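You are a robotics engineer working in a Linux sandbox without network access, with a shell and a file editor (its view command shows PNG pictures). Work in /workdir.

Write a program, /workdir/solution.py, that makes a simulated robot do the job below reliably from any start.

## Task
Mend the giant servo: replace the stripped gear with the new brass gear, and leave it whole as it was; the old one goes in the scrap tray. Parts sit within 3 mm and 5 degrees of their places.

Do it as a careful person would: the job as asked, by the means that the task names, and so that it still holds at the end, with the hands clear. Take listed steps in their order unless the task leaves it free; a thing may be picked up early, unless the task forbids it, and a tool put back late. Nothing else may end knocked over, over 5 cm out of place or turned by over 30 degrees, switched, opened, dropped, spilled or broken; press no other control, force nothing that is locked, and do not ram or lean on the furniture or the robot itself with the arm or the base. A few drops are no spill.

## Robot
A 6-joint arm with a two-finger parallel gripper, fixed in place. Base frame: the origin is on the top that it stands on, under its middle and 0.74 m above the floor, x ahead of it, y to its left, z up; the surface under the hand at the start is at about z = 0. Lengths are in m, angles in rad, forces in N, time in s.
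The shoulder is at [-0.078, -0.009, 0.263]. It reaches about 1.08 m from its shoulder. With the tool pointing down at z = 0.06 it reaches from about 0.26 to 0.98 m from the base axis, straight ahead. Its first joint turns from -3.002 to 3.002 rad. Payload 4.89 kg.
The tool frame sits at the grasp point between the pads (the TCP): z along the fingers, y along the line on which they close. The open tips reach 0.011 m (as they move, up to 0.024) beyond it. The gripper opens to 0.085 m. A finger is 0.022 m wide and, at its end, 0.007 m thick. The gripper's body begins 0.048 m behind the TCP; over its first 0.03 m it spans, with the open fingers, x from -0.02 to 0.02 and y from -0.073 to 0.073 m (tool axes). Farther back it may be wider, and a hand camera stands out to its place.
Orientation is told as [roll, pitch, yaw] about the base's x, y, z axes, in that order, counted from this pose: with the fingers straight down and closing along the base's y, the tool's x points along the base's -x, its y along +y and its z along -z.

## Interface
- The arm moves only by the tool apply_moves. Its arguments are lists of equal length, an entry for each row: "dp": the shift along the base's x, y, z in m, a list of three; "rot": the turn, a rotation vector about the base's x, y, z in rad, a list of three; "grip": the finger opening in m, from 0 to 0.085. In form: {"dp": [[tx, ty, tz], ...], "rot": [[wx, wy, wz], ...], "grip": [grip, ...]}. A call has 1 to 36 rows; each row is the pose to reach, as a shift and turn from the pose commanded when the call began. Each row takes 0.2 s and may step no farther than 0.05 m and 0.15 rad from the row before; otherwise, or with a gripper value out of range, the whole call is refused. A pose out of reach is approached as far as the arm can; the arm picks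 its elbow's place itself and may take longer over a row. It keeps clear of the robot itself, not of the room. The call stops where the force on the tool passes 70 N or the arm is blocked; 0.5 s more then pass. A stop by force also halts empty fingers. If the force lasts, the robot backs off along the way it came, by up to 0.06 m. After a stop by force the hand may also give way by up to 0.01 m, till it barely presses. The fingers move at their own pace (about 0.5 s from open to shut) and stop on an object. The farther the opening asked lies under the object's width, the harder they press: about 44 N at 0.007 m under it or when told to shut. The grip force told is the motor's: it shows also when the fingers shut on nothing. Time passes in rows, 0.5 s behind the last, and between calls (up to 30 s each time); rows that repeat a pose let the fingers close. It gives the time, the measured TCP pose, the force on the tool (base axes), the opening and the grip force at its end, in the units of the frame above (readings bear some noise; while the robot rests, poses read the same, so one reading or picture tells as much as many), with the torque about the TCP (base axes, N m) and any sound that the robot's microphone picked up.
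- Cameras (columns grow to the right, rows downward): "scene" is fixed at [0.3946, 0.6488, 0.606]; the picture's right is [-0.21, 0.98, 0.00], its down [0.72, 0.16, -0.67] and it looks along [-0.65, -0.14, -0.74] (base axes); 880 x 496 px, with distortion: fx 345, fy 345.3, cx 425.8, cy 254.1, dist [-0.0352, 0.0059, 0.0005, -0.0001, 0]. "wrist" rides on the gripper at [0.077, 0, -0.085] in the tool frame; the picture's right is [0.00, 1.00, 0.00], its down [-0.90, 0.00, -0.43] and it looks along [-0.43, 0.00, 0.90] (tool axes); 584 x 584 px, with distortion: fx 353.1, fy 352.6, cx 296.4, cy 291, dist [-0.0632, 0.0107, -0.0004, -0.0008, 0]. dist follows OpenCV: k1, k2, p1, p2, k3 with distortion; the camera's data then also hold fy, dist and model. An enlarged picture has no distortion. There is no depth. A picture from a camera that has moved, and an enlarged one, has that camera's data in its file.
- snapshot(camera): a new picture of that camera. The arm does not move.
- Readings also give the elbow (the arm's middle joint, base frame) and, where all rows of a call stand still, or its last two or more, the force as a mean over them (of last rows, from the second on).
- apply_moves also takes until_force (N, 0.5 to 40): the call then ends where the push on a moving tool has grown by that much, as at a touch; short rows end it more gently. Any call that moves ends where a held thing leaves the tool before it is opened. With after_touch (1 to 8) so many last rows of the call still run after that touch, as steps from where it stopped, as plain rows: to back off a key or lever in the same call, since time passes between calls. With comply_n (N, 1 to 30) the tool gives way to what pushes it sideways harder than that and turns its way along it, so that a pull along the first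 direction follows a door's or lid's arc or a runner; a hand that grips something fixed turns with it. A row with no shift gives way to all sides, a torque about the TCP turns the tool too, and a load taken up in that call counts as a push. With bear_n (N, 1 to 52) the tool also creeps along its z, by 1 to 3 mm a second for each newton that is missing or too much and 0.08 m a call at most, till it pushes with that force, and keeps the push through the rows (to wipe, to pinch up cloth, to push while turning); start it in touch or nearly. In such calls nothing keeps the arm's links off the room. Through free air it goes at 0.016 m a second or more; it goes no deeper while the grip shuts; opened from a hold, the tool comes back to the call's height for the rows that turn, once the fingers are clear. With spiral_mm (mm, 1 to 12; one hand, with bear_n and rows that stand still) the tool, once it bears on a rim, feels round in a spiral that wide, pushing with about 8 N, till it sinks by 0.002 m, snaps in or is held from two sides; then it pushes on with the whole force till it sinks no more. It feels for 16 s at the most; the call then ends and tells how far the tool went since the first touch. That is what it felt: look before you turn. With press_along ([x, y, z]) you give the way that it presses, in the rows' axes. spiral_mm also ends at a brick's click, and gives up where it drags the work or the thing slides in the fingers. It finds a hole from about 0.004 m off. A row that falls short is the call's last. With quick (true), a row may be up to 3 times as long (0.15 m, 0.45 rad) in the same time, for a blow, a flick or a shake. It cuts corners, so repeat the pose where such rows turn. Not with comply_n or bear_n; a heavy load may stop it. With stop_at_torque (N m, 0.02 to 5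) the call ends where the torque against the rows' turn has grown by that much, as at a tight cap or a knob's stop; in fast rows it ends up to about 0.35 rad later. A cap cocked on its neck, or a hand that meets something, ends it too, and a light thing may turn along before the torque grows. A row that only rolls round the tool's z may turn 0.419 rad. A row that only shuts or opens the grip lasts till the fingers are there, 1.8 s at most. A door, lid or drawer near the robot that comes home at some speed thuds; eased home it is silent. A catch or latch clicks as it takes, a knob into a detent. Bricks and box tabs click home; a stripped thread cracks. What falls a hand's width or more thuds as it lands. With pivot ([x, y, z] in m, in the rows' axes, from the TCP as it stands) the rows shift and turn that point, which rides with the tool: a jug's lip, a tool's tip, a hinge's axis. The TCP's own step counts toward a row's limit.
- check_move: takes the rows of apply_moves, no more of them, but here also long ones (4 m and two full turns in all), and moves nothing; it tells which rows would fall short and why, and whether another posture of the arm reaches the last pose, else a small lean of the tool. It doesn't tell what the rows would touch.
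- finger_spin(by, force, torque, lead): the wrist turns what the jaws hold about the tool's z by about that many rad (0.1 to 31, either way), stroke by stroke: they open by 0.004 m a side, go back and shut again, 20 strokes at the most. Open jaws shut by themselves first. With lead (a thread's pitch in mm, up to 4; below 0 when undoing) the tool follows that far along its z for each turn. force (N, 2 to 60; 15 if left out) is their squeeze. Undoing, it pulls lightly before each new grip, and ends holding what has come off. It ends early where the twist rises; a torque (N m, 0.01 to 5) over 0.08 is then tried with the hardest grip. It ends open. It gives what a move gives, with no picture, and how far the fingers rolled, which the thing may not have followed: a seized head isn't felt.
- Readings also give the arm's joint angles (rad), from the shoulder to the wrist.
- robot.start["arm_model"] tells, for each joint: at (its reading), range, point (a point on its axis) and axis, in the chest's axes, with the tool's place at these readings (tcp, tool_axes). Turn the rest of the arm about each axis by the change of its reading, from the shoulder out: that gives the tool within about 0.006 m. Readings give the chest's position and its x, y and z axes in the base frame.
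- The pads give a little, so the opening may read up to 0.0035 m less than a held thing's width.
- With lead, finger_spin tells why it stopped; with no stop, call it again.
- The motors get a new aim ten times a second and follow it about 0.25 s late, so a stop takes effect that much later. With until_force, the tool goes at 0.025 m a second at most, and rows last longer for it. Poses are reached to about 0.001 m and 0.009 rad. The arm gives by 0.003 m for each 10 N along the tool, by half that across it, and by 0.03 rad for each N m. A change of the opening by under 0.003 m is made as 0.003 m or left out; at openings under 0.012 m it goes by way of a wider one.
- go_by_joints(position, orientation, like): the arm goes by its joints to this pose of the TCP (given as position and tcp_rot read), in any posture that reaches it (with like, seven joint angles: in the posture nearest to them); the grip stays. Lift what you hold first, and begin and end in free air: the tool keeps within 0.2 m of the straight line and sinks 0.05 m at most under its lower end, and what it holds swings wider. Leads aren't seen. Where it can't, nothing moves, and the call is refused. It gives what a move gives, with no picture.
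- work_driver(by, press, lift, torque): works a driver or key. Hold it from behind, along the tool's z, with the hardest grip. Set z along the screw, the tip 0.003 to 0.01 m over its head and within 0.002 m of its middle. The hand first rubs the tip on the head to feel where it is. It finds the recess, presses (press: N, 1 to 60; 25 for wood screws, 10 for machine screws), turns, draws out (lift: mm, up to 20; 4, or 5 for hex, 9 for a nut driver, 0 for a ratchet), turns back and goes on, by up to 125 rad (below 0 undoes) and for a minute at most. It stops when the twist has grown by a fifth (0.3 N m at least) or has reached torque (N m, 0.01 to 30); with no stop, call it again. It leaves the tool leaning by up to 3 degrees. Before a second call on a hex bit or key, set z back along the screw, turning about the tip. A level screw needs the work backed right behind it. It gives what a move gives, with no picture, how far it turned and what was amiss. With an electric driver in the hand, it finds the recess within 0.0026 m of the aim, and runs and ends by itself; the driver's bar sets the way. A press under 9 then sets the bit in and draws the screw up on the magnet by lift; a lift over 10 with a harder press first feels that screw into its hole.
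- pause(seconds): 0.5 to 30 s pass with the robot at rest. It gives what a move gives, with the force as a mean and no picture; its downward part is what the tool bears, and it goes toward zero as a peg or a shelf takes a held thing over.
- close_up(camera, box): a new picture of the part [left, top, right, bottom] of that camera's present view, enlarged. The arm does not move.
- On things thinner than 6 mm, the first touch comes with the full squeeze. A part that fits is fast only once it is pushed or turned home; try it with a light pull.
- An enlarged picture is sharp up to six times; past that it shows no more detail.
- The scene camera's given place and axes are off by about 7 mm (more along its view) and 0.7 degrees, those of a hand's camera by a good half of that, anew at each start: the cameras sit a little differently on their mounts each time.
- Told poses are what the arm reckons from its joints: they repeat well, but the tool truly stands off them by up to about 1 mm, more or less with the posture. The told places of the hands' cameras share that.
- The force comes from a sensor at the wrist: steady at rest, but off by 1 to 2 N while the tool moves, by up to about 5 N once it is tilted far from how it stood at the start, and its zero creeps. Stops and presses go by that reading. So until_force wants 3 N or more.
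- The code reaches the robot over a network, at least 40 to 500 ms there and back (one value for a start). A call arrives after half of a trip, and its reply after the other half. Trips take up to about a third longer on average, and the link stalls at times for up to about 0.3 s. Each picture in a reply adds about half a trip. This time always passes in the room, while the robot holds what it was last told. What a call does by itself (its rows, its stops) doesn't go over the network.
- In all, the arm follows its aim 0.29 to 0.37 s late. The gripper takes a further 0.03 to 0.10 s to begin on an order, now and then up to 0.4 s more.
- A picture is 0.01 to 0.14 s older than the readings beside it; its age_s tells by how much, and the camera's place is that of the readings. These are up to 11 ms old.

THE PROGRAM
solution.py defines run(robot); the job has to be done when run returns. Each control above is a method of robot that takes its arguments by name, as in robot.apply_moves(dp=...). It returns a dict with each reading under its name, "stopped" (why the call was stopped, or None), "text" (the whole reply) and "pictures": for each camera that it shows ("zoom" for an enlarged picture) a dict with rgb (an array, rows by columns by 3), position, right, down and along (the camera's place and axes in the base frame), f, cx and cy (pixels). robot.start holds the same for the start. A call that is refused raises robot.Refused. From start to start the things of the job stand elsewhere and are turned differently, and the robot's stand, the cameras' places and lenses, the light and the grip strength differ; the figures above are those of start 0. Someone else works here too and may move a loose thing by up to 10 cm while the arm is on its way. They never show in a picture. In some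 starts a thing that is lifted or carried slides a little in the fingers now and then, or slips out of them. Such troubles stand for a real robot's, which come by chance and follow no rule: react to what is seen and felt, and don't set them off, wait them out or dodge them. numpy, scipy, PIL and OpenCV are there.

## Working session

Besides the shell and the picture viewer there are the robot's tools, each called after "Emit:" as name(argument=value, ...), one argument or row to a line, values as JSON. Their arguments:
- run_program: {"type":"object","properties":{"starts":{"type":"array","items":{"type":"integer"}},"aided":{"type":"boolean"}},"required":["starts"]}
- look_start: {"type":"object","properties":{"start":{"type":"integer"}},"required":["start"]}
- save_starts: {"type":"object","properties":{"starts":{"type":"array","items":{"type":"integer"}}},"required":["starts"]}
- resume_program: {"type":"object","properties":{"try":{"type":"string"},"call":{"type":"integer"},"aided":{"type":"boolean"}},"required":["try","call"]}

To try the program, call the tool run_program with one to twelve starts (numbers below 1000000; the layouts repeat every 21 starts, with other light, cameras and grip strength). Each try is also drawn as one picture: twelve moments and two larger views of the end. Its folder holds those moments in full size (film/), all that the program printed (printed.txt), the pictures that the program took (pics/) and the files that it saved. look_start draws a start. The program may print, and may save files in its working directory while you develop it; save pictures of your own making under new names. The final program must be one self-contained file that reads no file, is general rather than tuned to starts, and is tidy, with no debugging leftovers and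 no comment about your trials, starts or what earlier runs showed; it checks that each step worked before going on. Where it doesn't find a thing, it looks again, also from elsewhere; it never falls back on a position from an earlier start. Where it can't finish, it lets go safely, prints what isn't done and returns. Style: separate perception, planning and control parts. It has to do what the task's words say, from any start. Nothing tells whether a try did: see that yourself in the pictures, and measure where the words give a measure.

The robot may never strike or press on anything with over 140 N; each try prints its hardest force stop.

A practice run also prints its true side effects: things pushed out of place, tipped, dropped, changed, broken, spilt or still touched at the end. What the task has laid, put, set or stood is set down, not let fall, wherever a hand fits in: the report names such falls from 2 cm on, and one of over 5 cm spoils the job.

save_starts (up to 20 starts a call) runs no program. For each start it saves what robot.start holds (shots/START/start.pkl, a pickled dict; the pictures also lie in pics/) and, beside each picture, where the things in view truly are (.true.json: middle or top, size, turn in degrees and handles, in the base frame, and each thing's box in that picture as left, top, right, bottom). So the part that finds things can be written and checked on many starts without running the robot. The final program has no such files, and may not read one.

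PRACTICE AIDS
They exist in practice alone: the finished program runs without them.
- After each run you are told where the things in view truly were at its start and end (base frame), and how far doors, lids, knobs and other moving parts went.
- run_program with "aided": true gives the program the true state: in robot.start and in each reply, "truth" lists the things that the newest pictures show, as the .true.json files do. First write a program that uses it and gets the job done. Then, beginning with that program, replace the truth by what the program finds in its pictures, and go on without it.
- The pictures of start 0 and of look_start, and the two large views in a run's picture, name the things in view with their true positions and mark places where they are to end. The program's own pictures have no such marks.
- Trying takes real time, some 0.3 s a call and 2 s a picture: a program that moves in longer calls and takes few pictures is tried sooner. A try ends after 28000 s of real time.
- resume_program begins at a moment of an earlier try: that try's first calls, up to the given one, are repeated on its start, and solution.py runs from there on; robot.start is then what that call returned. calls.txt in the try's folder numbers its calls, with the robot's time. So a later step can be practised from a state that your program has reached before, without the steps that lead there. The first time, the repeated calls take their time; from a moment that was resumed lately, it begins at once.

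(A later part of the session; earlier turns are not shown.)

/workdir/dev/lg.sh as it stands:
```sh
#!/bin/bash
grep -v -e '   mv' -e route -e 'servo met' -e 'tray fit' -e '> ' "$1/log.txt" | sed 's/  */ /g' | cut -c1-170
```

View /tmp/m.png

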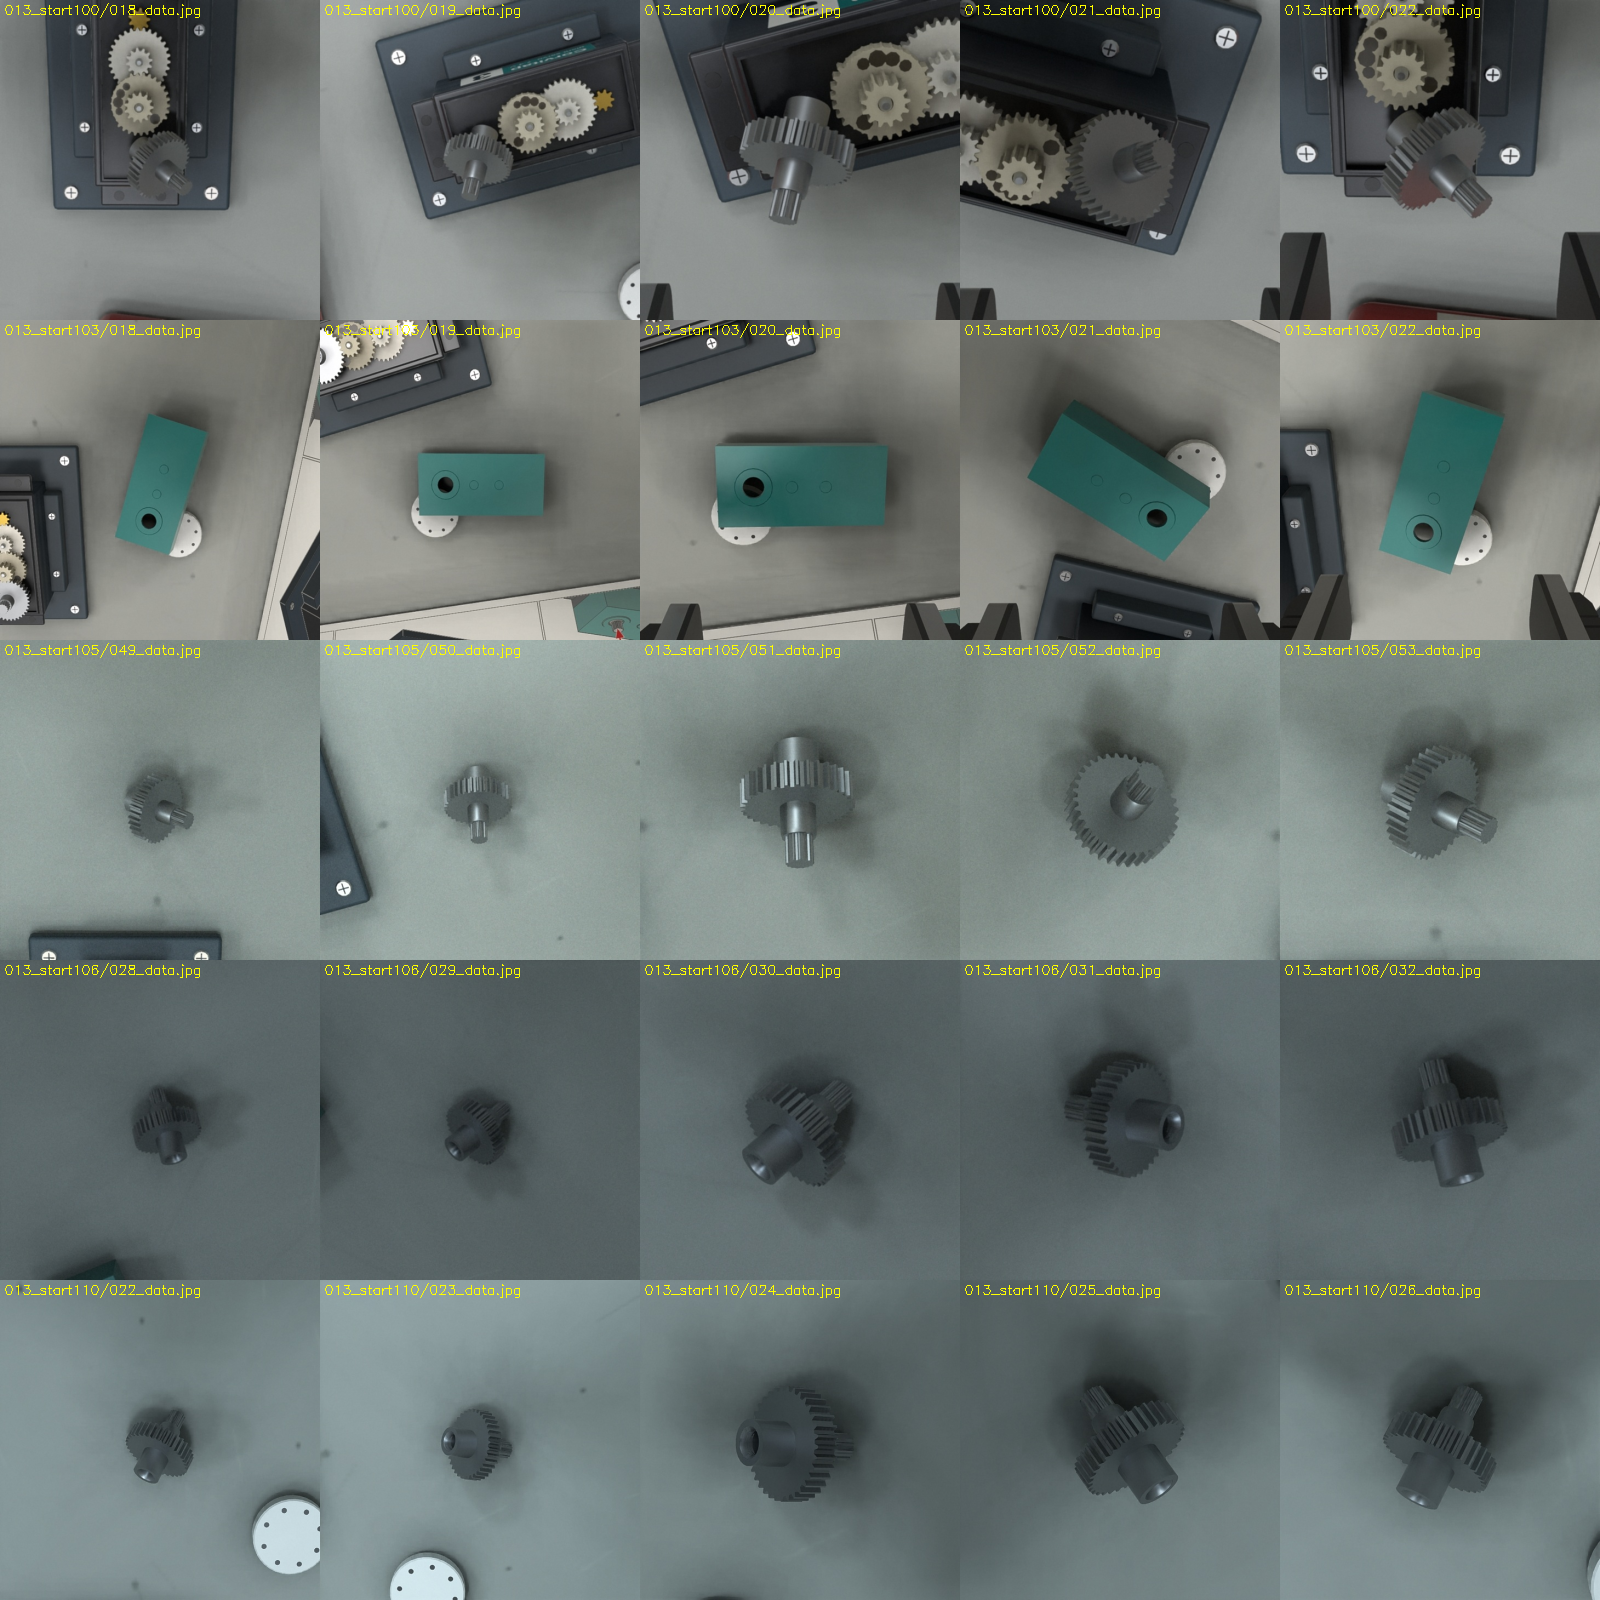

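```bash
cd /workdir/runs; ../dev/lg.sh 013_start102 | awk '$1>74' | head -12;  ../dev/lg.sh 013_start109 | awk '$1>108' | head -8; grep -h ' cal ' 01[1-5]*/log.txt | sed 's/  */ /g' | cut -c1-150
```

```text
 74.6 INJECT gear cover row 1 of 7 fast [-26.34 95.39 134.81]
 74.6 TROUBLE the gear cover slipped out of the fingers [([0.398, -0.338, 0.064], 0)] [ 447.5 -252.1 135. ]
 80.9 LANDED gear cover [-0.37 -0.29 63.81] tilt 0
 82.6 rest 15 gear cover met 0.29 r 0.045 shift [24.71 31.62 -0.12] err [ 6.33 25.91 -52.82] yaw 177.4 tilt 0.2/0 0.6s
 82.6 rest 16 gear cover met 0.29 r 0.045 shift [ 4.42 -31.84 -0.68] err [-86.81 282.23 -53.38] yaw -14.8 tilt 0.4/0 0.6s
 82.6 rest 17 gear cover met 0.25 r 0.045 shift [-53.8 -3.27 1.38] err [ 23.72 285.46 -51.32] yaw 149.8 tilt 0.0/0 0.6s
 82.6 rest 18 gear cover met 0.38 r 0.045 shift [-38.87 21.6 0.36] err [141.81 242.7 -52.34] yaw 52.5 tilt 0.9/0 0.5s
 82.6 rest 19 gear cover met 0.18 r 0.045 shift [-21.24 -22.39 -0.23] err [-26.03 65.28 -52.93] yaw 179.9 tilt 0.0/0 0.6s
 82.6 rest 20 gear cover met 0.65 r 0.045 shift [ 3.04 -53.69 -3.79] err [-43.38 3.73 -56.49] yaw -90.2 tilt 1.2/0 0.6s
 90.1 rest 22 gear cover met 0.55 r 0.02 shift [-2.75 -1.07 -2.24] err [-44.66 1.03 -58.74] yaw -90.1 tilt 1.7/0 0.5s
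 90.1 TROUBLE no way to grip the gear cover [([0.398, -0.338, 0.064], 0)] [ 370.4 -306.4 134.9]
 92.8 rest 24 gear cover met 0.56 r 0.02 shift [ 0.02 -0.09 0.29] err [-44.7 0.97 -58.45] yaw 89.9 tilt 2.2/0 0.4s
 108.8 INJECT gear cover row 0 of 6 fast [-37.33 -66.18 134.44]
 108.8 TROUBLE the gear cover slipped out of the fingers [([0.693, -0.57, 0.004], 0)] [ 626.6 -532.8 74.2]
 116.5 LANDED gear cover [-0.13 0.23 64.24] tilt 0
 119.0 rest 20 gear cover met 0.00 r 0.045 shift [-1.4 1.15 -0.03] err [ 12.12 7.87 -52.73] yaw -178.8 tilt 0.0/0 0.6s
 119.0 rest 21 gear cover met 0.30 r 0.045 shift [-3.33 2.97 -0.24] err [-51.72 229.26 -52.94] yaw 0.9 tilt 1.1/0 0.6s
 119.0 rest 22 gear cover met 0.70 r 0.045 shift [ 43.05 -13.96 -0.11] err [-23.37 -23.48 -52.81] yaw 1.1 tilt 1.7/0 0.6s
 126.8 rest 24 gear cover met 0.63 r 0.02 shift [ 2.47 1.45 -1.09] err [-24.86 -21. -53.9 ] yaw 1.0 tilt 1.7/0 0.5s
 126.8 TROUBLE no way to grip the gear cover [([0.693, -0.57, 0.004], 0)] [ 670. -547.1 74.9]
 26.6 cal 5 met 0.63 mount [ 1.97 -3.64 -8.97] lean [ 0.06 -0.09 0. ] servo [520.21 -56.96 -0.57] -0.8 off [ 0.21 0.04 -0.57]
 25.3 cal 5 met 0.79 mount [-1.23 0.78 -3.97] lean [ 0.23 -0.03 0. ] servo [ 520.4 -156.95 -0.54] 0.1 off [ 0.4 0.05 -0.54]
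 25.9 cal 5 met 0.80 mount [-0.41 -1.14 7.11] lean [-0.09 -0.08 0. ] servo [ 692.73 -570.08 -60.26] -89.8 off [-0.27 -0.08 -0.26]
 31.2 cal 5 met 0.77 mount [1.58 0.07 5.87] lean [0.17 0.06 0. ] servo [257. 520.24 0.33] 90.0 off [-0.01 0.24 0.33]
 30.7 cal 5 met 0.76 mount [0.35 1.87 2.79] lean [ 0.1 -0.08 0. ] servo [257.53 519.89 0.34] 89.9 off [ 0.52 -0.11 0.34]
 27.6 cal 5 met 0.86 mount [-0.47 -2.35 6.74] lean [-0.28 -0.06 0. ] servo [ 694.06 -569.46 -60.83] -89.5 off [ 1.06 0.54 -0.83]
 27.5 cal 5 met 0.82 mount [ 1.12 -1.09 1.66] lean [-0.06 -0.09 0. ] servo [ 693.39 -570.6 -59.46] -89.8 off [ 0.39 -0.6 0.54]
 25.8 cal 5 met 0.76 mount [-1.32 0.32 2.28] lean [ 0.05 -0.02 0. ] servo [257.47 520.31 0.15] 89.9 off [0.47 0.32 0.15]
 28.3 cal 5 met 0.72 mount [1.32 3.15 3.62] lean [-0. -0.17 0. ] servo [ 692.61 -570.05 -60.22] -89.7 off [-0.39 -0.05 -0.22]
 26.4 cal 5 met 0.84 mount [-6.12 4.28 -0.51] lean [-0.26 -0.08 0. ] servo [ 544.11 -619.58 -60. ] -89.8 off [1.11 0.41 0. ]
 27.4 cal 5 met 0.83 mount [-1.17 -0.54 -2.94] lean [0.1 0.12 0. ] servo [256.86 520.4 0.79] 90.0 off [-0.14 0.4 0.79]
 29.8 cal 5 met 0.78 mount [-2.1 3.57 -4.17] lean [-0.11 -0.04 0. ] servo [ 256.48 -478.92 0.12] -45.1 off [-0.53 0.08 0.12]
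 31.2 cal 5 met 0.82 mount [-0.08 2.66 -2.55] lean [ 0.11 -0.02 0. ] servo [ 54.25 751.78 -60.02] 45.1 off [ 0.25 -0.22 -0.02]
 27.1 cal 5 met 0.79 mount [-5.9 -2.44 -3.56] lean [-0.08 -0.11 0. ] servo [ 398.05 -337.3 0.07] -45.0 off [ 0.05 -0.3 0.07]
 32.0 cal 5 met 0.82 mount [-0.26 -3.68 3.3 ] lean [ 0.03 -0.11 0. ] servo [ 693.35 -569.86 -60.22] -89.5 off [ 0.35 0.14 -0.22]
 28.0 cal 5 met 0.78 mount [-2.63 2.94 0.56] lean [-0.14 -0.28 0. ] servo [ 692.08 -570.41 -60.45] -89.7 off [-0.92 -0.41 -0.45]
 28.1 cal 5 met 0.83 mount [ 2.25 -5.03 -4.69] lean [-0.1 -0.16 0. ] servo [ 692.92 -570.37 -60.6 ] -89.8 off [-0.08 -0.37 -0.6 ]
 27.5 cal 5 met 0.77 mount [-1.22 0.01 -0.1 ] lean [-0.09 -0.25 0. ] servo [ 593.39 -569.93 -60.19] -89.3 off [ 0.39 0.07 -0.19]
 27.9 cal 5 met 0.63 mount [-2.85 3.71 -4.59] lean [ 0.01 -0.17 0. ] servo [ 256.8 -479.32 0.34] -44.5 off [-0.2 -0.32 0.34]
 31.0 cal 5 met 0.77 mount [-0.26 -1.82 -3.59] lean [ 0.18 -0.09 0. ] servo [ 54.45 752.15 -59.91] 45.3 off [0.45 0.15 0.09]
 27.9 cal 5 met 0.75 mount [ 3.4 0.53 -14.36] lean [ 0.05 -0.16 0. ] servo [ 398.46 -338.06 0.19] -45.1 off [ 0.46 -1.06 0.19]
 27.7 cal 5 met 0.80 mount [-0.75 0.58 -6.03] lean [-0.08 -0.22 0. ] servo [ 327.65 -407.59 0.6 ] -45.0 off [0.65 0.41 0.6 ]
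 28.9 cal 5 met 0.78 mount [-2.46 5.34 -2.67] lean [0.12 0.09 0. ] servo [257.04 520.43 0.08] 90.1 off [0.04 0.43 0.08]
 28.3 cal 5 met 0.69 mount [ 3.91 -0.45 0.75] lean [ 0.03 -0. 0. ] servo [519.67 -55.85 0.57] -0.1 off [-0.33 1.15 0.57]
 29.2 cal 5 met 0.53 mount [2.09 2.32 2.36] lean [-0.22 0.13 0. ] servo [ 693.77 -570.86 -61.13] -91.0 off [ 0.77 -0.86 -1.13]
 31.1 cal 5 met 0.78 mount [2.2 1.41 3.27] lean [-0.13 -0.03 0. ] servo [ 692.64 -570.49 -60.57] -90.0 off [-0.36 -0.49 -0.57]
 31.7 cal 5 met 0.77 mount [ 2.79 -1.03 4.07] lean [-0.09 -0.06 0. ] servo [ 692.77 -570.13 -60.24] -90.0 off [-0.23 -0.13 -0.24]
 28.6 cal 5 met 0.81 mount [ 0.61 -0.97 1.2 ] lean [ 0.02 -0.2 0. ] servo [ 520.19 -156.62 0.46] 0.1 off [0.19 0.38 0.46]
 31.1 cal 5 met 0.74 mount [-1.82 1.78 2.41] lean [ 0.01 -0.08 0. ] servo [ 693.41 -570.11 -59.98] -89.6 off [ 0.41 -0.11 0.02]
 29.0 cal 5 met 0.73 mount [1.65 1.91 2.46] lean [-0.19 0.26 0. ] servo [ 693.43 -570.79 -61.14] -90.6 off [ 0.43 -0.78 -1.14]
```

```bash
cd /workdir/dev; ls -la . src; wc -l src/*; cat build.sh; cat src/1_geo.py src/2_shape.py
```

```text
.:
total 252
drwxr-xr-x 3 agent agent  4096 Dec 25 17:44 .
drwxr-xr-x 7 agent agent  4096 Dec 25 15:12 ..
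-rwxr-xr-x 1 agent agent   332 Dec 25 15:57 build.sh
-rw-r--r-- 1 agent agent  2570 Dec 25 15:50 cal.pkl
-rw-r--r-- 1 agent agent  3182 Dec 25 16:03 cal2.pkl
-rw-r--r-- 1 agent agent  2237 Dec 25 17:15 drops.py
-rw-r--r-- 1 agent agent  1664 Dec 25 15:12 e1.py
-rw-r--r-- 1 agent agent  1681 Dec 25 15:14 e2.py
-rw-r--r-- 1 agent agent  2105 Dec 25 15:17 e3.py
-rw-r--r-- 1 agent agent  1230 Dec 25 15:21 e4.py
-rw-r--r-- 1 agent agent  6280 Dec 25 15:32 e5.py
-rw-r--r-- 1 agent agent  2124 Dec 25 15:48 g1.py
-rw-r--r-- 1 agent agent  3497 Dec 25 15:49 g2.py
-rw-r--r-- 1 agent agent  2980 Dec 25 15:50 g3.py
-rw-r--r-- 1 agent agent   793 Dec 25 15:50 g4.py
-rw-r--r-- 1 agent agent   702 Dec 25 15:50 g5.py
-rw-r--r-- 1 agent agent  2518 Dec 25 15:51 g6.py
-rw-r--r-- 1 agent agent  1005 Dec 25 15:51 g7.py
-rw-r--r-- 1 agent agent  6198 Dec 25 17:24 harness.py
-rwxr-xr-x 1 agent agent   122 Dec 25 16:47 lg.sh
-rw-r--r-- 1 agent agent  2363 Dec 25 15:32 lib0.py
-rw-r--r-- 1 agent agent   639 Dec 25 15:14 mont.py
-rw-r--r-- 1 agent agent  1038 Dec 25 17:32 probe.py
-rwxr-xr-x 1 agent agent   324 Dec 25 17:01 sm.sh
-rwxr-xr-x 1 agent agent   211 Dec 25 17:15 sm2.sh
-rw-r--r-- 1 agent agent 71825 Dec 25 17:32 sol.py
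drwxr-xr-x 2 agent agent  4096 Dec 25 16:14 src
-rw-r--r-- 1 agent agent  1665 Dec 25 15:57 t1.py
-rw-r--r-- 1 agent agent  1186 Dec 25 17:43 t10.py
-rw-r--r-- 1 agent agent  1116 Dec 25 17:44 t11.py
-rw-r--r-- 1 agent agent  1178 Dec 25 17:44 t12.py
-rw-r--r-- 1 agent agent  1554 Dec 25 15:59 t2.py
-rw-r--r-- 1 agent agent  1315 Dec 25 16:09 t3.py
-rw-r--r-- 1 agent agent   904 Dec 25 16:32 t4.py
-rw-r--r-- 1 agent agent   585 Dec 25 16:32 t5.py
-rw-r--r-- 1 agent agent  1482 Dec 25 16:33 t6.py
-rw-r--r-- 1 agent agent  1025 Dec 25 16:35 t7.py
-rw-r--r-- 1 agent agent  1030 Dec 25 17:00 t8.py
-rw-r--r-- 1 agent agent  1100 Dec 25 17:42 t9.py
-rw-r--r-- 1 agent agent  3406 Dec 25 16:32 util.py
-rw-r--r-- 1 agent agent 14182 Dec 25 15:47 vis.py

src:
total 92
drwxr-xr-x 2 agent agent  4096 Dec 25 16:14 .
drwxr-xr-x 3 agent agent  4096 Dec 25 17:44 ..
-rw-r--r-- 1 agent agent  2457 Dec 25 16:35 1_geo.py
-rw-r--r-- 1 agent agent  6424 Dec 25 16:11 2_shape.py
-rw-r--r-- 1 agent agent  5386 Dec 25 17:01 3_models.py
-rw-r--r-- 1 agent agent  7854 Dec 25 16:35 4_view.py
-rw-r--r-- 1 agent agent 13104 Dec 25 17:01 5_detect.py
-rw-r--r-- 1 agent agent 12010 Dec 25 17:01 6_plan.py
-rw-r--r-- 1 agent agent  5856 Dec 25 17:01 7_control.py
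-rw-r--r-- 1 agent agent 18720 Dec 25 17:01 8_job.py
   83 src/1_geo.py
  118 src/2_shape.py
  146 src/3_models.py
  148 src/4_view.py
  254 src/5_detect.py
  229 src/6_plan.py
  143 src/7_control.py
  410 src/8_job.py
 1531 total
#!/bin/bash
# build.sh [harness]
cd /workdir/dev
python3 - "$@" <<'PY'
import glob,sys
s='\n\n'.join(open(f).read() for f in sorted(glob.glob('src/*.py')))
open('sol.py','w').write(s)
if len(sys.argv)>1:
    if sys.argv[1]!='clean': s+='\n\n'+''.join(open(f).read() for f in sys.argv[1:])
    open('../solution.py','w').write(s)
PY
"""Mends the giant servo: swaps the stripped gear for the brass one and puts the old one in the scrap tray.

Models      the shapes of the servo, its parts, the tray and the hand
Perception  fits those shapes to the edges in the pictures and maps the free table
Planning    picks grips, parking spots and ways that the arm reaches and that touch nothing
Control     moves the arm and works the cameras
Job         takes the servo apart, swaps the gear and puts it together, checking each step
"""
from dataclasses import dataclass
from functools import cached_property, lru_cache

import cv2
import numpy as np
from scipy.optimize import least_squares
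from scipy.spatial.transform import Rotation

MM = 0.001
DEG = np.pi / 180
UP = np.array([0.0, 0.0, 1.0])


# ======================================================================= Geometry

def turn(vector):
    return Rotation.from_rotvec(vector).as_matrix()


def turn_vector(matrix):
    return Rotation.from_matrix(matrix).as_rotvec()


def turn_z(angle):
    return turn(UP * angle)


def unit(vector):
    return vector / np.maximum(np.linalg.norm(vector, axis=-1, keepdims=True), 1e-12)


def wrap(angle, period=2 * np.pi):
    return (angle + period / 2) % period - period / 2


class Pose:
    """A rigid placement: position p and rotation matrix R."""

    def __init__(self, p=(0, 0, 0), R=None):
        self.p = np.array(p, float)
        self.R = np.eye(3) if R is None else np.array(R, float)

    def __matmul__(self, other):
        return Pose(self(other.p), self.R @ other.R)

    def __call__(self, points):
        return np.asarray(points, float) @ self.R.T + self.p

    def inverse(self):
        return Pose(-self.p @ self.R, self.R.T)

    def shifted(self, shift):
        return Pose(self.p + shift, self.R)

    def nudged(self, step):
        """Shifted by step[:3] and turned about its origin by step[3:], in its own axes."""
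        return self @ Pose(step[:3], turn(step[3:]))

    def raised(self, height):
        return self.shifted(UP * height)

    def leaned(self, R):
        """Turned about its origin by a rotation given in the outer axes."""
        return Pose(self.p, R @ self.R)

    def upright(self):
        return Pose(self.p, turn_z(self.yaw))

    @property
    def yaw(self):
        return np.arctan2(self.R[1, 0] - self.R[0, 1], self.R[0, 0] + self.R[1, 1])

    @property
    def tilt(self):
        return np.arccos(np.clip(self.R[2, 2], -1, 1))
# ======================================================================= Models

class Shape:
    """Edges to be matched to a picture and solids that hide them. Sizes are given in mm."""

    def __init__(self, pitch=1.0):
        self.pitch = pitch
        self.points, self.tangents, self.faces = np.zeros((3, 0, 3))
        self.boxes, self.cylinders, self.outlined = [], [], []

    def _add(self, points, tangents, face):
        self.points = np.vstack([self.points, points * MM])
        self.tangents = np.vstack([self.tangents, unit(np.broadcast_to(tangents, points.shape))])
        self.faces = np.vstack([self.faces, np.tile(UP * face, (len(points), 1))])

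    def line(self, a, b, face=0):
        a, b = np.array(a, float), np.array(b, float)
        count = max(1, round(np.linalg.norm(b - a) / self.pitch))
        self._add(a + np.outer((np.arange(count) + 0.5) / count, b - a), b - a, face)

    def circle(self, radius, z, at=(0, 0), face=0, count=12):
        count = max(count, round(2 * np.pi * radius / self.pitch))
        angle = np.arange(count) * 2 * np.pi / count
        cos, sin, zero = np.cos(angle), np.sin(angle), np.zeros(count)
        self._add(np.c_[at[0] + radius * cos, at[1] + radius * sin, zero + z], np.c_[-sin, cos, zero], face)

    def rectangle(self, length, width, z, at=(0, 0), corner=0.0):
        x, y = length / 2, width / 2
        for s in (-1, 1):
            self.line((at[0] - x + corner, at[1] + s * y, z), (at[0] + x - corner, at[1] + s * y, z))
            self.line((at[0] + s * x, at[1] - y + corner, z), (at[0] + s * x, at[1] + y - corner, z))

    def block(self, length, width, low, high, at=(0, 0), edges=True):
        self.boxes.append((np.array([at[0] - length / 2, at[1] - width / 2, low]) * MM,
                           np.array([at[0] + length / 2, at[1] + width / 2, high]) * MM))
        if edges:
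            self.rectangle(length, width, low, at)
            self.rectangle(length, width, high, at)
            for x in (at[0] - length / 2, at[0] + length / 2):
                for y in (at[1] - width / 2, at[1] + width / 2):
                    self.line((x, y, low), (x, y, high))

    def rod(self, radius, low, high, at=(0, 0), rims=(), outline=False):
        self.cylinders.append(np.array([*at, radius, low, high]) * MM)
        if outline:
            self.outlined.append(self.cylinders[-1])
        for z in rims:
            self.circle(radius, z, at)

    def teeth(self, count, tip, root, low, high, faces):
        """A spur gear, with the outline of its upper (1) and lower (-1) face."""
        self.rod((tip + root) / 2, low, high)
        step = 2 * np.pi / count
        profile = [(0.0, root), (0.16, tip), (0.44, tip), (0.6, root), (1.0, root)]
        for face in faces:
            for tooth in range(count):
                corners = [(r * np.cos((tooth + a) * step), r * np.sin((tooth + a) * step),
                            high if face > 0 else low) for a, r in profile]
                for a, b in zip(corners, corners[1:]):
                    self.line(a, b, face)

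    def distance(self, points):
        """How far each point, in the shape's frame, lies outside the solids."""
        gaps = [np.abs(points - (low + high) / 2) - (high - low) / 2 for low, high in self.boxes]
        gaps += [np.c_[np.linalg.norm(points[:, :2] - (x, y), axis=1) - radius,
                       np.abs(points[:, 2] - (low + high) / 2) - (high - low) / 2]
                 for x, y, radius, low, high in self.cylinders]
        return np.min([np.linalg.norm(np.maximum(g, 0), axis=1) + np.minimum(g.max(1), 0) for g in gaps], 0)

    def skins(self, spacing):
        """For each solid, points on its surface about so far apart."""
        def steps(low, high):
            return np.linspace(low, high, int((high - low) / spacing) + 2)

        for low, high in self.boxes:
            grid = np.stack(np.meshgrid(*map(steps, low, high)), -1).reshape(-1, 3)
            yield grid[((grid == low) | (grid == high)).any(1)]
        for x, y, radius, low, high in self.cylinders:
            angle, z = (a.ravel() for a in np.meshgrid(np.arange(16) * np.pi / 8, steps(low, high)))
            yield np.c_[x + radius * np.cos(angle), y + radius * np.sin(angle), z]

    @cached_property
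    def surface(self):
        return np.vstack(list(self.skins(0.008)))

    def hides(self, points, eye, skin=0.15 * MM):
        """Which of the points lie behind a solid, seen from the eye; all in the shape's frame."""
        ray = eye - points
        ray[np.abs(ray) < 1e-9] = 1e-9
        hidden = np.zeros(len(points), bool)
        for low, high in self.boxes:
            a, b = (low + skin - points) / ray, (high - skin - points) / ray
            hidden |= np.maximum(np.minimum(a, b).max(1), 0) < np.minimum(np.maximum(a, b).min(1), 1)
        flat = (ray[:, :2] ** 2).sum(1)
        for x, y, radius, low, high in self.cylinders:
            offset = points[:, :2] - (x, y)
            middle = -(offset * ray[:, :2]).sum(1) / flat
            half = np.sqrt(np.maximum(middle ** 2 - ((offset ** 2).sum(1) - (radius - skin) ** 2) / flat, 0))
            a, b = (low + skin - points[:, 2]) / ray[:, 2], (high - skin - points[:, 2]) / ray[:, 2]
            enter = np.maximum(np.maximum(middle - half, np.minimum(a, b)), 0)
            hidden |= enter < np.minimum(np.minimum(middle + half, np.maximum(a, b)), 1)
        return hidden

    def edges(self, eye):
        """Points and tangents of the edges that show from the eye, in the shape's frame."""
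        facing = (unit(eye - self.points) * self.faces).sum(1) >= 0.15 * np.abs(self.faces[:, 2])
        points, tangents = [self.points[facing]], [self.tangents[facing]]
        for x, y, radius, low, high in self.outlined:
            toward = eye[:2] - (x, y)
            if np.linalg.norm(toward) > 2 * radius:
                z = np.arange(low + self.pitch * MM / 2, high, self.pitch * MM)
                for side in (-1, 1):
                    angle = np.arctan2(toward[1], toward[0]) + side * np.arccos(radius / np.linalg.norm(toward))
                    points.append(np.c_[0 * z + x + radius * np.cos(angle), 0 * z + y + radius * np.sin(angle), z])
                    tangents.append(np.tile(UP, (len(z), 1)))
        points, tangents = np.vstack(points), np.vstack(tangents)
        shows = ~self.hides(points, eye)
        return points[shows], tangents[shows]
```

```bash
cd /workdir/dev; cat src/3_models.py src/4_view.py
```

```text
def case_shape():
    """The servo's case on its plate. The origin is on the table, x points toward the output shaft."""
    shape = Shape(1.2)
    shape.block(122, 82, 0, 8.5, edges=False)
    shape.block(64, 60, 8, 24.5, edges=False)
    shape.block(80, 38, 8, 52, edges=False)
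    shape.block(99, 34, 40, 44, edges=False)
    shape.block(76, 34, 50, 54.5, edges=False)
    shape.rod(11.6, 52, 56, (-11, 0))
    shape.rod(5, 56, 61, (-11, 0))
    shape.rod(1.5, 52, 65, (-11, 0))
    shape.rod(1.5, 52, 70, (5, 0))
    shape.rod(2.2, 52, 60, (23, 0))
    shape.rectangle(122.1, 82.7, 9.0, corner=3)
    for x in (-1, 1):
        for y in (-1, 1):
            shape.circle(3.12, 9.75, (52.9 * x, 33 * y), count=32)
            shape.circle(2.16, 25.55, (20 * x, 24.6 * y), count=24)
    return shape


def add_cover(shape, z=0.0):
    shape.block(80, 38, z, z + 22)
    shape.circle(8.45, z + 22.55, (23, 0), face=1)
    shape.circle(5.0, z + 22.55, (23, 0), face=1)
    return shape


def add_horn(shape, x=0.0, z=0.0):
    shape.rod(16, z + 3.6, z + 10.5, (x, 0), rims=(z + 3.6, z + 10.5), outline=True)
    shape.rod(15.4, z + 10, z + 11.1, (x, 0))
    shape.rod(6, z, z + 3.6, (x, 0), rims=(z,))
    for angle in np.arange(8) * np.pi / 4:
        shape.circle(0.95, z + 11.1, (x + 12 * np.cos(angle), 12 * np.sin(angle)), face=1)
    return shape


def gear_shape(detailed):
    shape = Shape(0.9)
    shape.teeth(30, 12.17, 10.98, 0, 4, faces=(-1, 1))
    if detailed:
        shape.teeth(13, 5.67, 4.48, 4, 12.5, faces=(1,))
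    else:
        shape.rod(5.1, 4, 12.5)
    shape.circle(1.8, 12.5, face=1, count=24)
    shape.circle(1.8, 0, face=-1, count=24)
    return shape


def output_shape(detailed):
    shape = Shape(0.9)
    shape.teeth(34, 13.66, 12.46, 10.4, 15.4, faces=(-1, 1))
    if detailed:
        shape.teeth(15, 3.33, 3.0, 23.2, 29.45, faces=(1,))
    else:
        shape.rod(3.2, 23.2, 29.45, rims=(29.45,), outline=True)
    shape.rod(4.08, 15.4, 23.2, rims=(23.2,), outline=True)
    shape.rod(5.5, 0, 10.4, rims=(0,), outline=True)
    return shape


def tray_shape():
    shape = Shape(3.0)
    shape.block(109, 79, 0, 4, edges=False)
    for side in (-1, 1):
        shape.block(4, 79, 0, 22, (side * 52.5, 0), edges=False)
        shape.block(109, 4, 0, 22, (0, side * 37.5), edges=False)
    for z in (0.5, 22):
        shape.rectangle(109, 79, z, corner=9)
    return shape


def tip_reach(gap):
    """How far the fingertips lie beyond the TCP at an opening; they swing on links."""
    return np.sqrt(0.0572 ** 2 - (gap / 2 - 0.0055) ** 2) - 0.0329


@lru_cache(maxsize=64)
def hand_shape(gap):
    """The gripper at an opening, in the tool frame."""
    shape, half, tip = Shape(), gap / 2 / MM, tip_reach(gap) / MM
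    for side in (-1, 1):
        shape.block(22, 7.5, tip - 38, tip, (0, side * (half + 3.75)), edges=False)
        shape.block(27, 14, tip - 40, tip - 18, (0, side * (half + 14)), edges=False)
        shape.block(39, 30, -50, tip - 40, (0, side * (half + 14)), edges=False)
    shape.block(40, 2 * max(half + 31, 58), -78, -48, edges=False)
    return shape


def wrist_shape():
    """The hand camera and the wrist, in the tool frame."""
    shape = Shape()
    shape.rod(45, -170, -78)
    shape.block(40, 40, -125, -78, (84, 0), edges=False)
    shape.block(30, 40, -150, -105, (-55, 0), edges=False)
    shape.rod(62, -300, -170)
    return shape


@dataclass(eq=False)
class Part:
    """A loose part. Its origin is in the middle of its foot and z is its axis; lengths are in m."""
    name: str
    shape: Shape
    plain: Shape         # the shape without teeth, for a first rough match
    radius: float
    height: float
    period: float        # the smallest turn after which it fits as before
    seat: Pose           # its place in the servo
    engages: float       # how far it comes up before it is free of the servo
    width: float         # the opening at which the fingers hold it
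    band: tuple          # between which heights they hold it
    tips: float          # the height that the fingertips go down to
    push: float = 0.0    # the force that snaps it home, if it needs one
    colour: str = ""
    any_turn: bool = False

    @property
    def round(self):
        return self.period < np.pi

    @property
    def opening(self):
        return self.width + 0.016

    def middle(self, pose):
        return pose((0, 0, self.height / 2))


def gear(name, colour):
    return Part(name, gear_shape(True), gear_shape(False), 0.0122, 0.0125, 12 * DEG, Pose((0.005, 0, 0.0564)),
                0.014, 0.0097, (0.004, 0.0125), 0.0055, colour=colour, any_turn=True)


CASE = case_shape()
WHOLE_SERVO = add_horn(add_cover(case_shape(), 52), 23, 75.05)
TRAY = tray_shape()
WRIST = wrist_shape()
HORN = Part("horn disc", *[add_horn(Shape(0.8))] * 2, 0.016, 0.0111, 45 * DEG,
            Pose((0.023, 0, 0.07505)), 0.007, 0.032, (0.0036, 0.0105), 0.002, push=22)
COVER = Part("gear cover", *[add_cover(Shape(1.0))] * 2, 0.0443, 0.0226, 360 * DEG,
             Pose((0, 0, 0.052)), 0.030, 0.0378, (0.0, 0.022), 0.006, push=31, colour="teal")
OUTPUT_GEAR = Part("output gear", output_shape(True), output_shape(False), 0.0137, 0.0295, 360 / 34 * DEG,
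                   Pose((0.023, 0, 0.052)), 0.009, 0.0254, (0.0104, 0.0154), 0.0075)
OLD_GEAR = gear("stripped gear", "")
NEW_GEAR = gear("brass gear", "brass")
# ======================================================================= Perception

class View:
    """An undistorted picture and the pose of the camera that took it."""

    def __init__(self, picture):
        self.f, self.centre = picture["f"], np.array([picture["cx"], picture["cy"]])
        rgb = np.ascontiguousarray(picture["rgb"])
        if picture.get("dist") is not None:
            lens = np.array([[self.f, 0, self.centre[0]], [0, picture.get("fy", self.f), self.centre[1]], [0, 0, 1]])
            ideal = lens.copy()
            ideal[1, 1] = self.f
            rgb = cv2.undistort(rgb, lens, np.array(picture["dist"], float), None, ideal)
        self.rgb = rgb.astype(np.float32)
        self.size = np.array(rgb.shape[1::-1])
        axes = np.array([picture["right"], picture["down"], picture["along"]]).T
        self.pose = Pose(picture["position"], Rotation.from_matrix(axes).as_matrix())
        self.tool = None
        self.covers = []
        self._gradients, self._fields = {}, {}

    def project(self, points, pose=None):
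        local = (pose or self.pose).inverse()(points)
        return local[..., :2] / np.maximum(local[..., 2:], 1e-3) * self.f + self.centre

    def rays(self, pixels):
        flat = (np.asarray(pixels, float) - self.centre) / self.f
        return np.concatenate([flat, np.ones_like(flat[..., :1])], -1) @ self.pose.R.T

    def at_height(self, pixels, z):
        rays = self.rays(pixels)
        return self.pose.p + rays * (z - self.pose.p[2]) / np.minimum(rays[..., 2:], -1e-3)

    def scale(self, point):
        """Pixels to the metre at a point."""
        return self.f / max(self.pose.inverse()(point)[2], 1e-3)

    def contains(self, pixels, margin=0):
        return ((pixels >= margin) & (pixels <= self.size - 1 - margin)).all(-1)

    def gradients(self, blur):
        """Each colour's gradients, scaled to the height of the step that makes them, and its local level."""
        if blur not in self._gradients:
            smooth = cv2.GaussianBlur(self.rgb, (0, 0), float(np.hypot(blur, 0.6)))
            gain = float(np.hypot(blur, 1.0) * 2.5 / 8)
            self._gradients[blur] = (cv2.Sobel(smooth, cv2.CV_32F, 1, 0) * gain,
                                     cv2.Sobel(smooth, cv2.CV_32F, 0, 1) * gain, smooth + 40)
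        return self._gradients[blur]

    def directions(self, blur):
        """Edge direction at each pixel as a doubled angle, with a length near 1 on a clear edge."""
        if blur not in self._fields:
            gx, gy, level = self.gradients(blur)
            gx, gy = gx / level, gy / level
            xx, yy, xy = (gx * gx).mean(2), (gy * gy).mean(2), (gx * gy).mean(2)
            norm = xx + yy + 0.04 ** 2 + 0.15 * cv2.GaussianBlur(xx + yy, (0, 0), 2.5 * blur)
            self._fields[blur] = np.dstack([xx - yy, 2 * xy]) / norm[..., None]
        return self._fields[blur]


def sample(image, pixels):
    pixels = np.asarray(pixels, np.float32)
    return cv2.remap(image, pixels[..., 0], pixels[..., 1], cv2.INTER_LINEAR)


def outline(view, shape, pose, covers=()):
    """The edge points of a placed shape that show in a view, with their pixels and normals there."""
    points, tangents = shape.edges(pose.inverse()(view.pose.p))
    world = pose(points)
    pixels = view.project(world)
    along = view.project(pose(points + tangents * 1e-4)) - pixels
    shows = view.contains(pixels, 4) & (np.linalg.norm(along, axis=1) > 0.25e-4 * view.scale(pose.p))
    for cover, where in [*view.covers, *covers]:
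        back = where.inverse()
        shows &= ~cover.hides(back(world), back(view.pose.p), skin=-0.4 * MM)
    return points[shows], pixels[shows], unit(along[shows])[:, ::-1] * (1, -1)


def find_edges(view, pixels, normals, reach, blur):
    """For each pixel, the offset along its normal to the likeliest edge, and how clear that is (0 to 1)."""
    offsets = np.arange(-np.ceil(reach) - 1, np.ceil(reach) + 1.1, 0.5)
    spots = pixels[:, None] + offsets[:, None] * normals[:, None]
    gx, gy, level = (sample(image, spots) for image in view.gradients(blur))
    gx, gy = gx / level.mean(1, keepdims=True), gy / level.mean(1, keepdims=True)
    nx, ny = normals[:, 0, None, None], normals[:, 1, None, None]
    across = np.sqrt(((gx * nx + gy * ny) ** 2).mean(2))
    aligned = across ** 2 / ((gx ** 2 + gy ** 2).mean(2) + 1e-9)
    left, middle, right = across[:, :-2], across[:, 1:-1], across[:, 2:]
    clear = ((middle >= left) & (middle > right)) * aligned[:, 1:-1] ** 3 * middle ** 2 / (middle ** 2 + 0.04 ** 2)
    best = np.argmax(clear * middle ** 0.3 * np.exp(-(offsets[1:-1] / reach) ** 2), 1)
    pick = np.arange(len(pixels)), best
    bend = np.minimum(left[pick] - 2 * middle[pick] + right[pick], -1e-9)
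    return offsets[1:-1][best] + np.clip(0.25 * (left[pick] - right[pick]) / bend, -0.25, 0.25), clear[pick]


def adjust(scene, spread, reaches, blur=1.2):
    """Fits parameters to the pictures' edges.

    scene(x) lists (view, camera pose, shape, pose, covers) for the parameters x, spread is how far each
    of them is expected to be from 0, and reaches is how far to look for an edge in each round, in pixels.
    Returns the parameters and, for each item of the scene, the share of its edges that were met.
    """
    spread = np.asarray(spread, float)
    x = np.zeros(len(spread))
    for reach in reaches:
        found = []
        for view, camera, shape, pose, covers in scene(x * spread):
            view.pose = camera
            points, pixels, normals = outline(view, shape, pose, covers)
            offset, clear = find_edges(view, pixels, normals, reach, blur) if len(points) else np.zeros((2, 0))
            found.append((points, pixels + offset[:, None] * normals, normals, clear))

        def misses(x):
            return [((view.project(pose(points), camera) - goals) * normals).sum(1)
                    for (view, camera, _, pose, _), (points, goals, normals, _) in zip(scene(x * spread), found)]

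        clear = np.concatenate([item[3] for item in found])
        start = np.concatenate(misses(x))
        slope = np.array([np.concatenate(misses(x + 1e-3 * e)) - start for e in np.eye(len(x))]).T * 1e3
        step = np.zeros(len(x))
        for _ in range(6):
            weight = clear / (1 + ((start + slope @ step) / max(0.4 * reach, 1.0)) ** 2) ** 2
            step = -np.linalg.solve(slope.T * weight @ slope + np.eye(len(x)), slope.T @ (weight * start) + x)
        x = x + step
    met = []
    for (_, camera, shape, pose, _), (*_, clear), miss in zip(scene(x * spread), found, misses(x)):
        expected = max(len(miss), 0.3 * len(shape.edges(pose.inverse()(camera.p))[0]), 20)
        met.append(float(np.sum(clear * np.exp(-(miss / 1.6) ** 4)) / expected))
    return x * spread, met


def best_shift(view, shape, pose, radius, blur, covers=()):
    """The shift in pixels, within a radius, that best lays a placed shape on the picture, and its score."""
    _, pixels, normals = outline(view, shape, pose, covers)
    if len(pixels) < 20:
        return np.zeros(2), 0.0
    stride = max(1, int(blur))
    field = view.directions(blur)[::stride, ::stride]
    cells, reach = np.rint(pixels / stride).astype(int), int(radius / stride) + 1
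    low, high = cells.min(0), cells.max(0)
    stencil = np.zeros((*(high - low + 1)[::-1], 2), np.float32)
    np.add.at(stencil, tuple((cells - low).T[::-1]),
              np.c_[normals[:, 0] ** 2 - normals[:, 1] ** 2, 2 * normals[:, 0] * normals[:, 1]])
    field = cv2.copyMakeBorder(field, *[reach + 1] * 4, cv2.BORDER_CONSTANT)
    window = field[low[1] + 1:high[1] + 2 * reach + 2, low[0] + 1:high[0] + 2 * reach + 2]
    scores = cv2.matchTemplate(window, stencil, cv2.TM_CCORR) / len(pixels)
    _, score, _, place = cv2.minMaxLoc(scores)
    return (np.array(place) - reach) * float(stride), score
```

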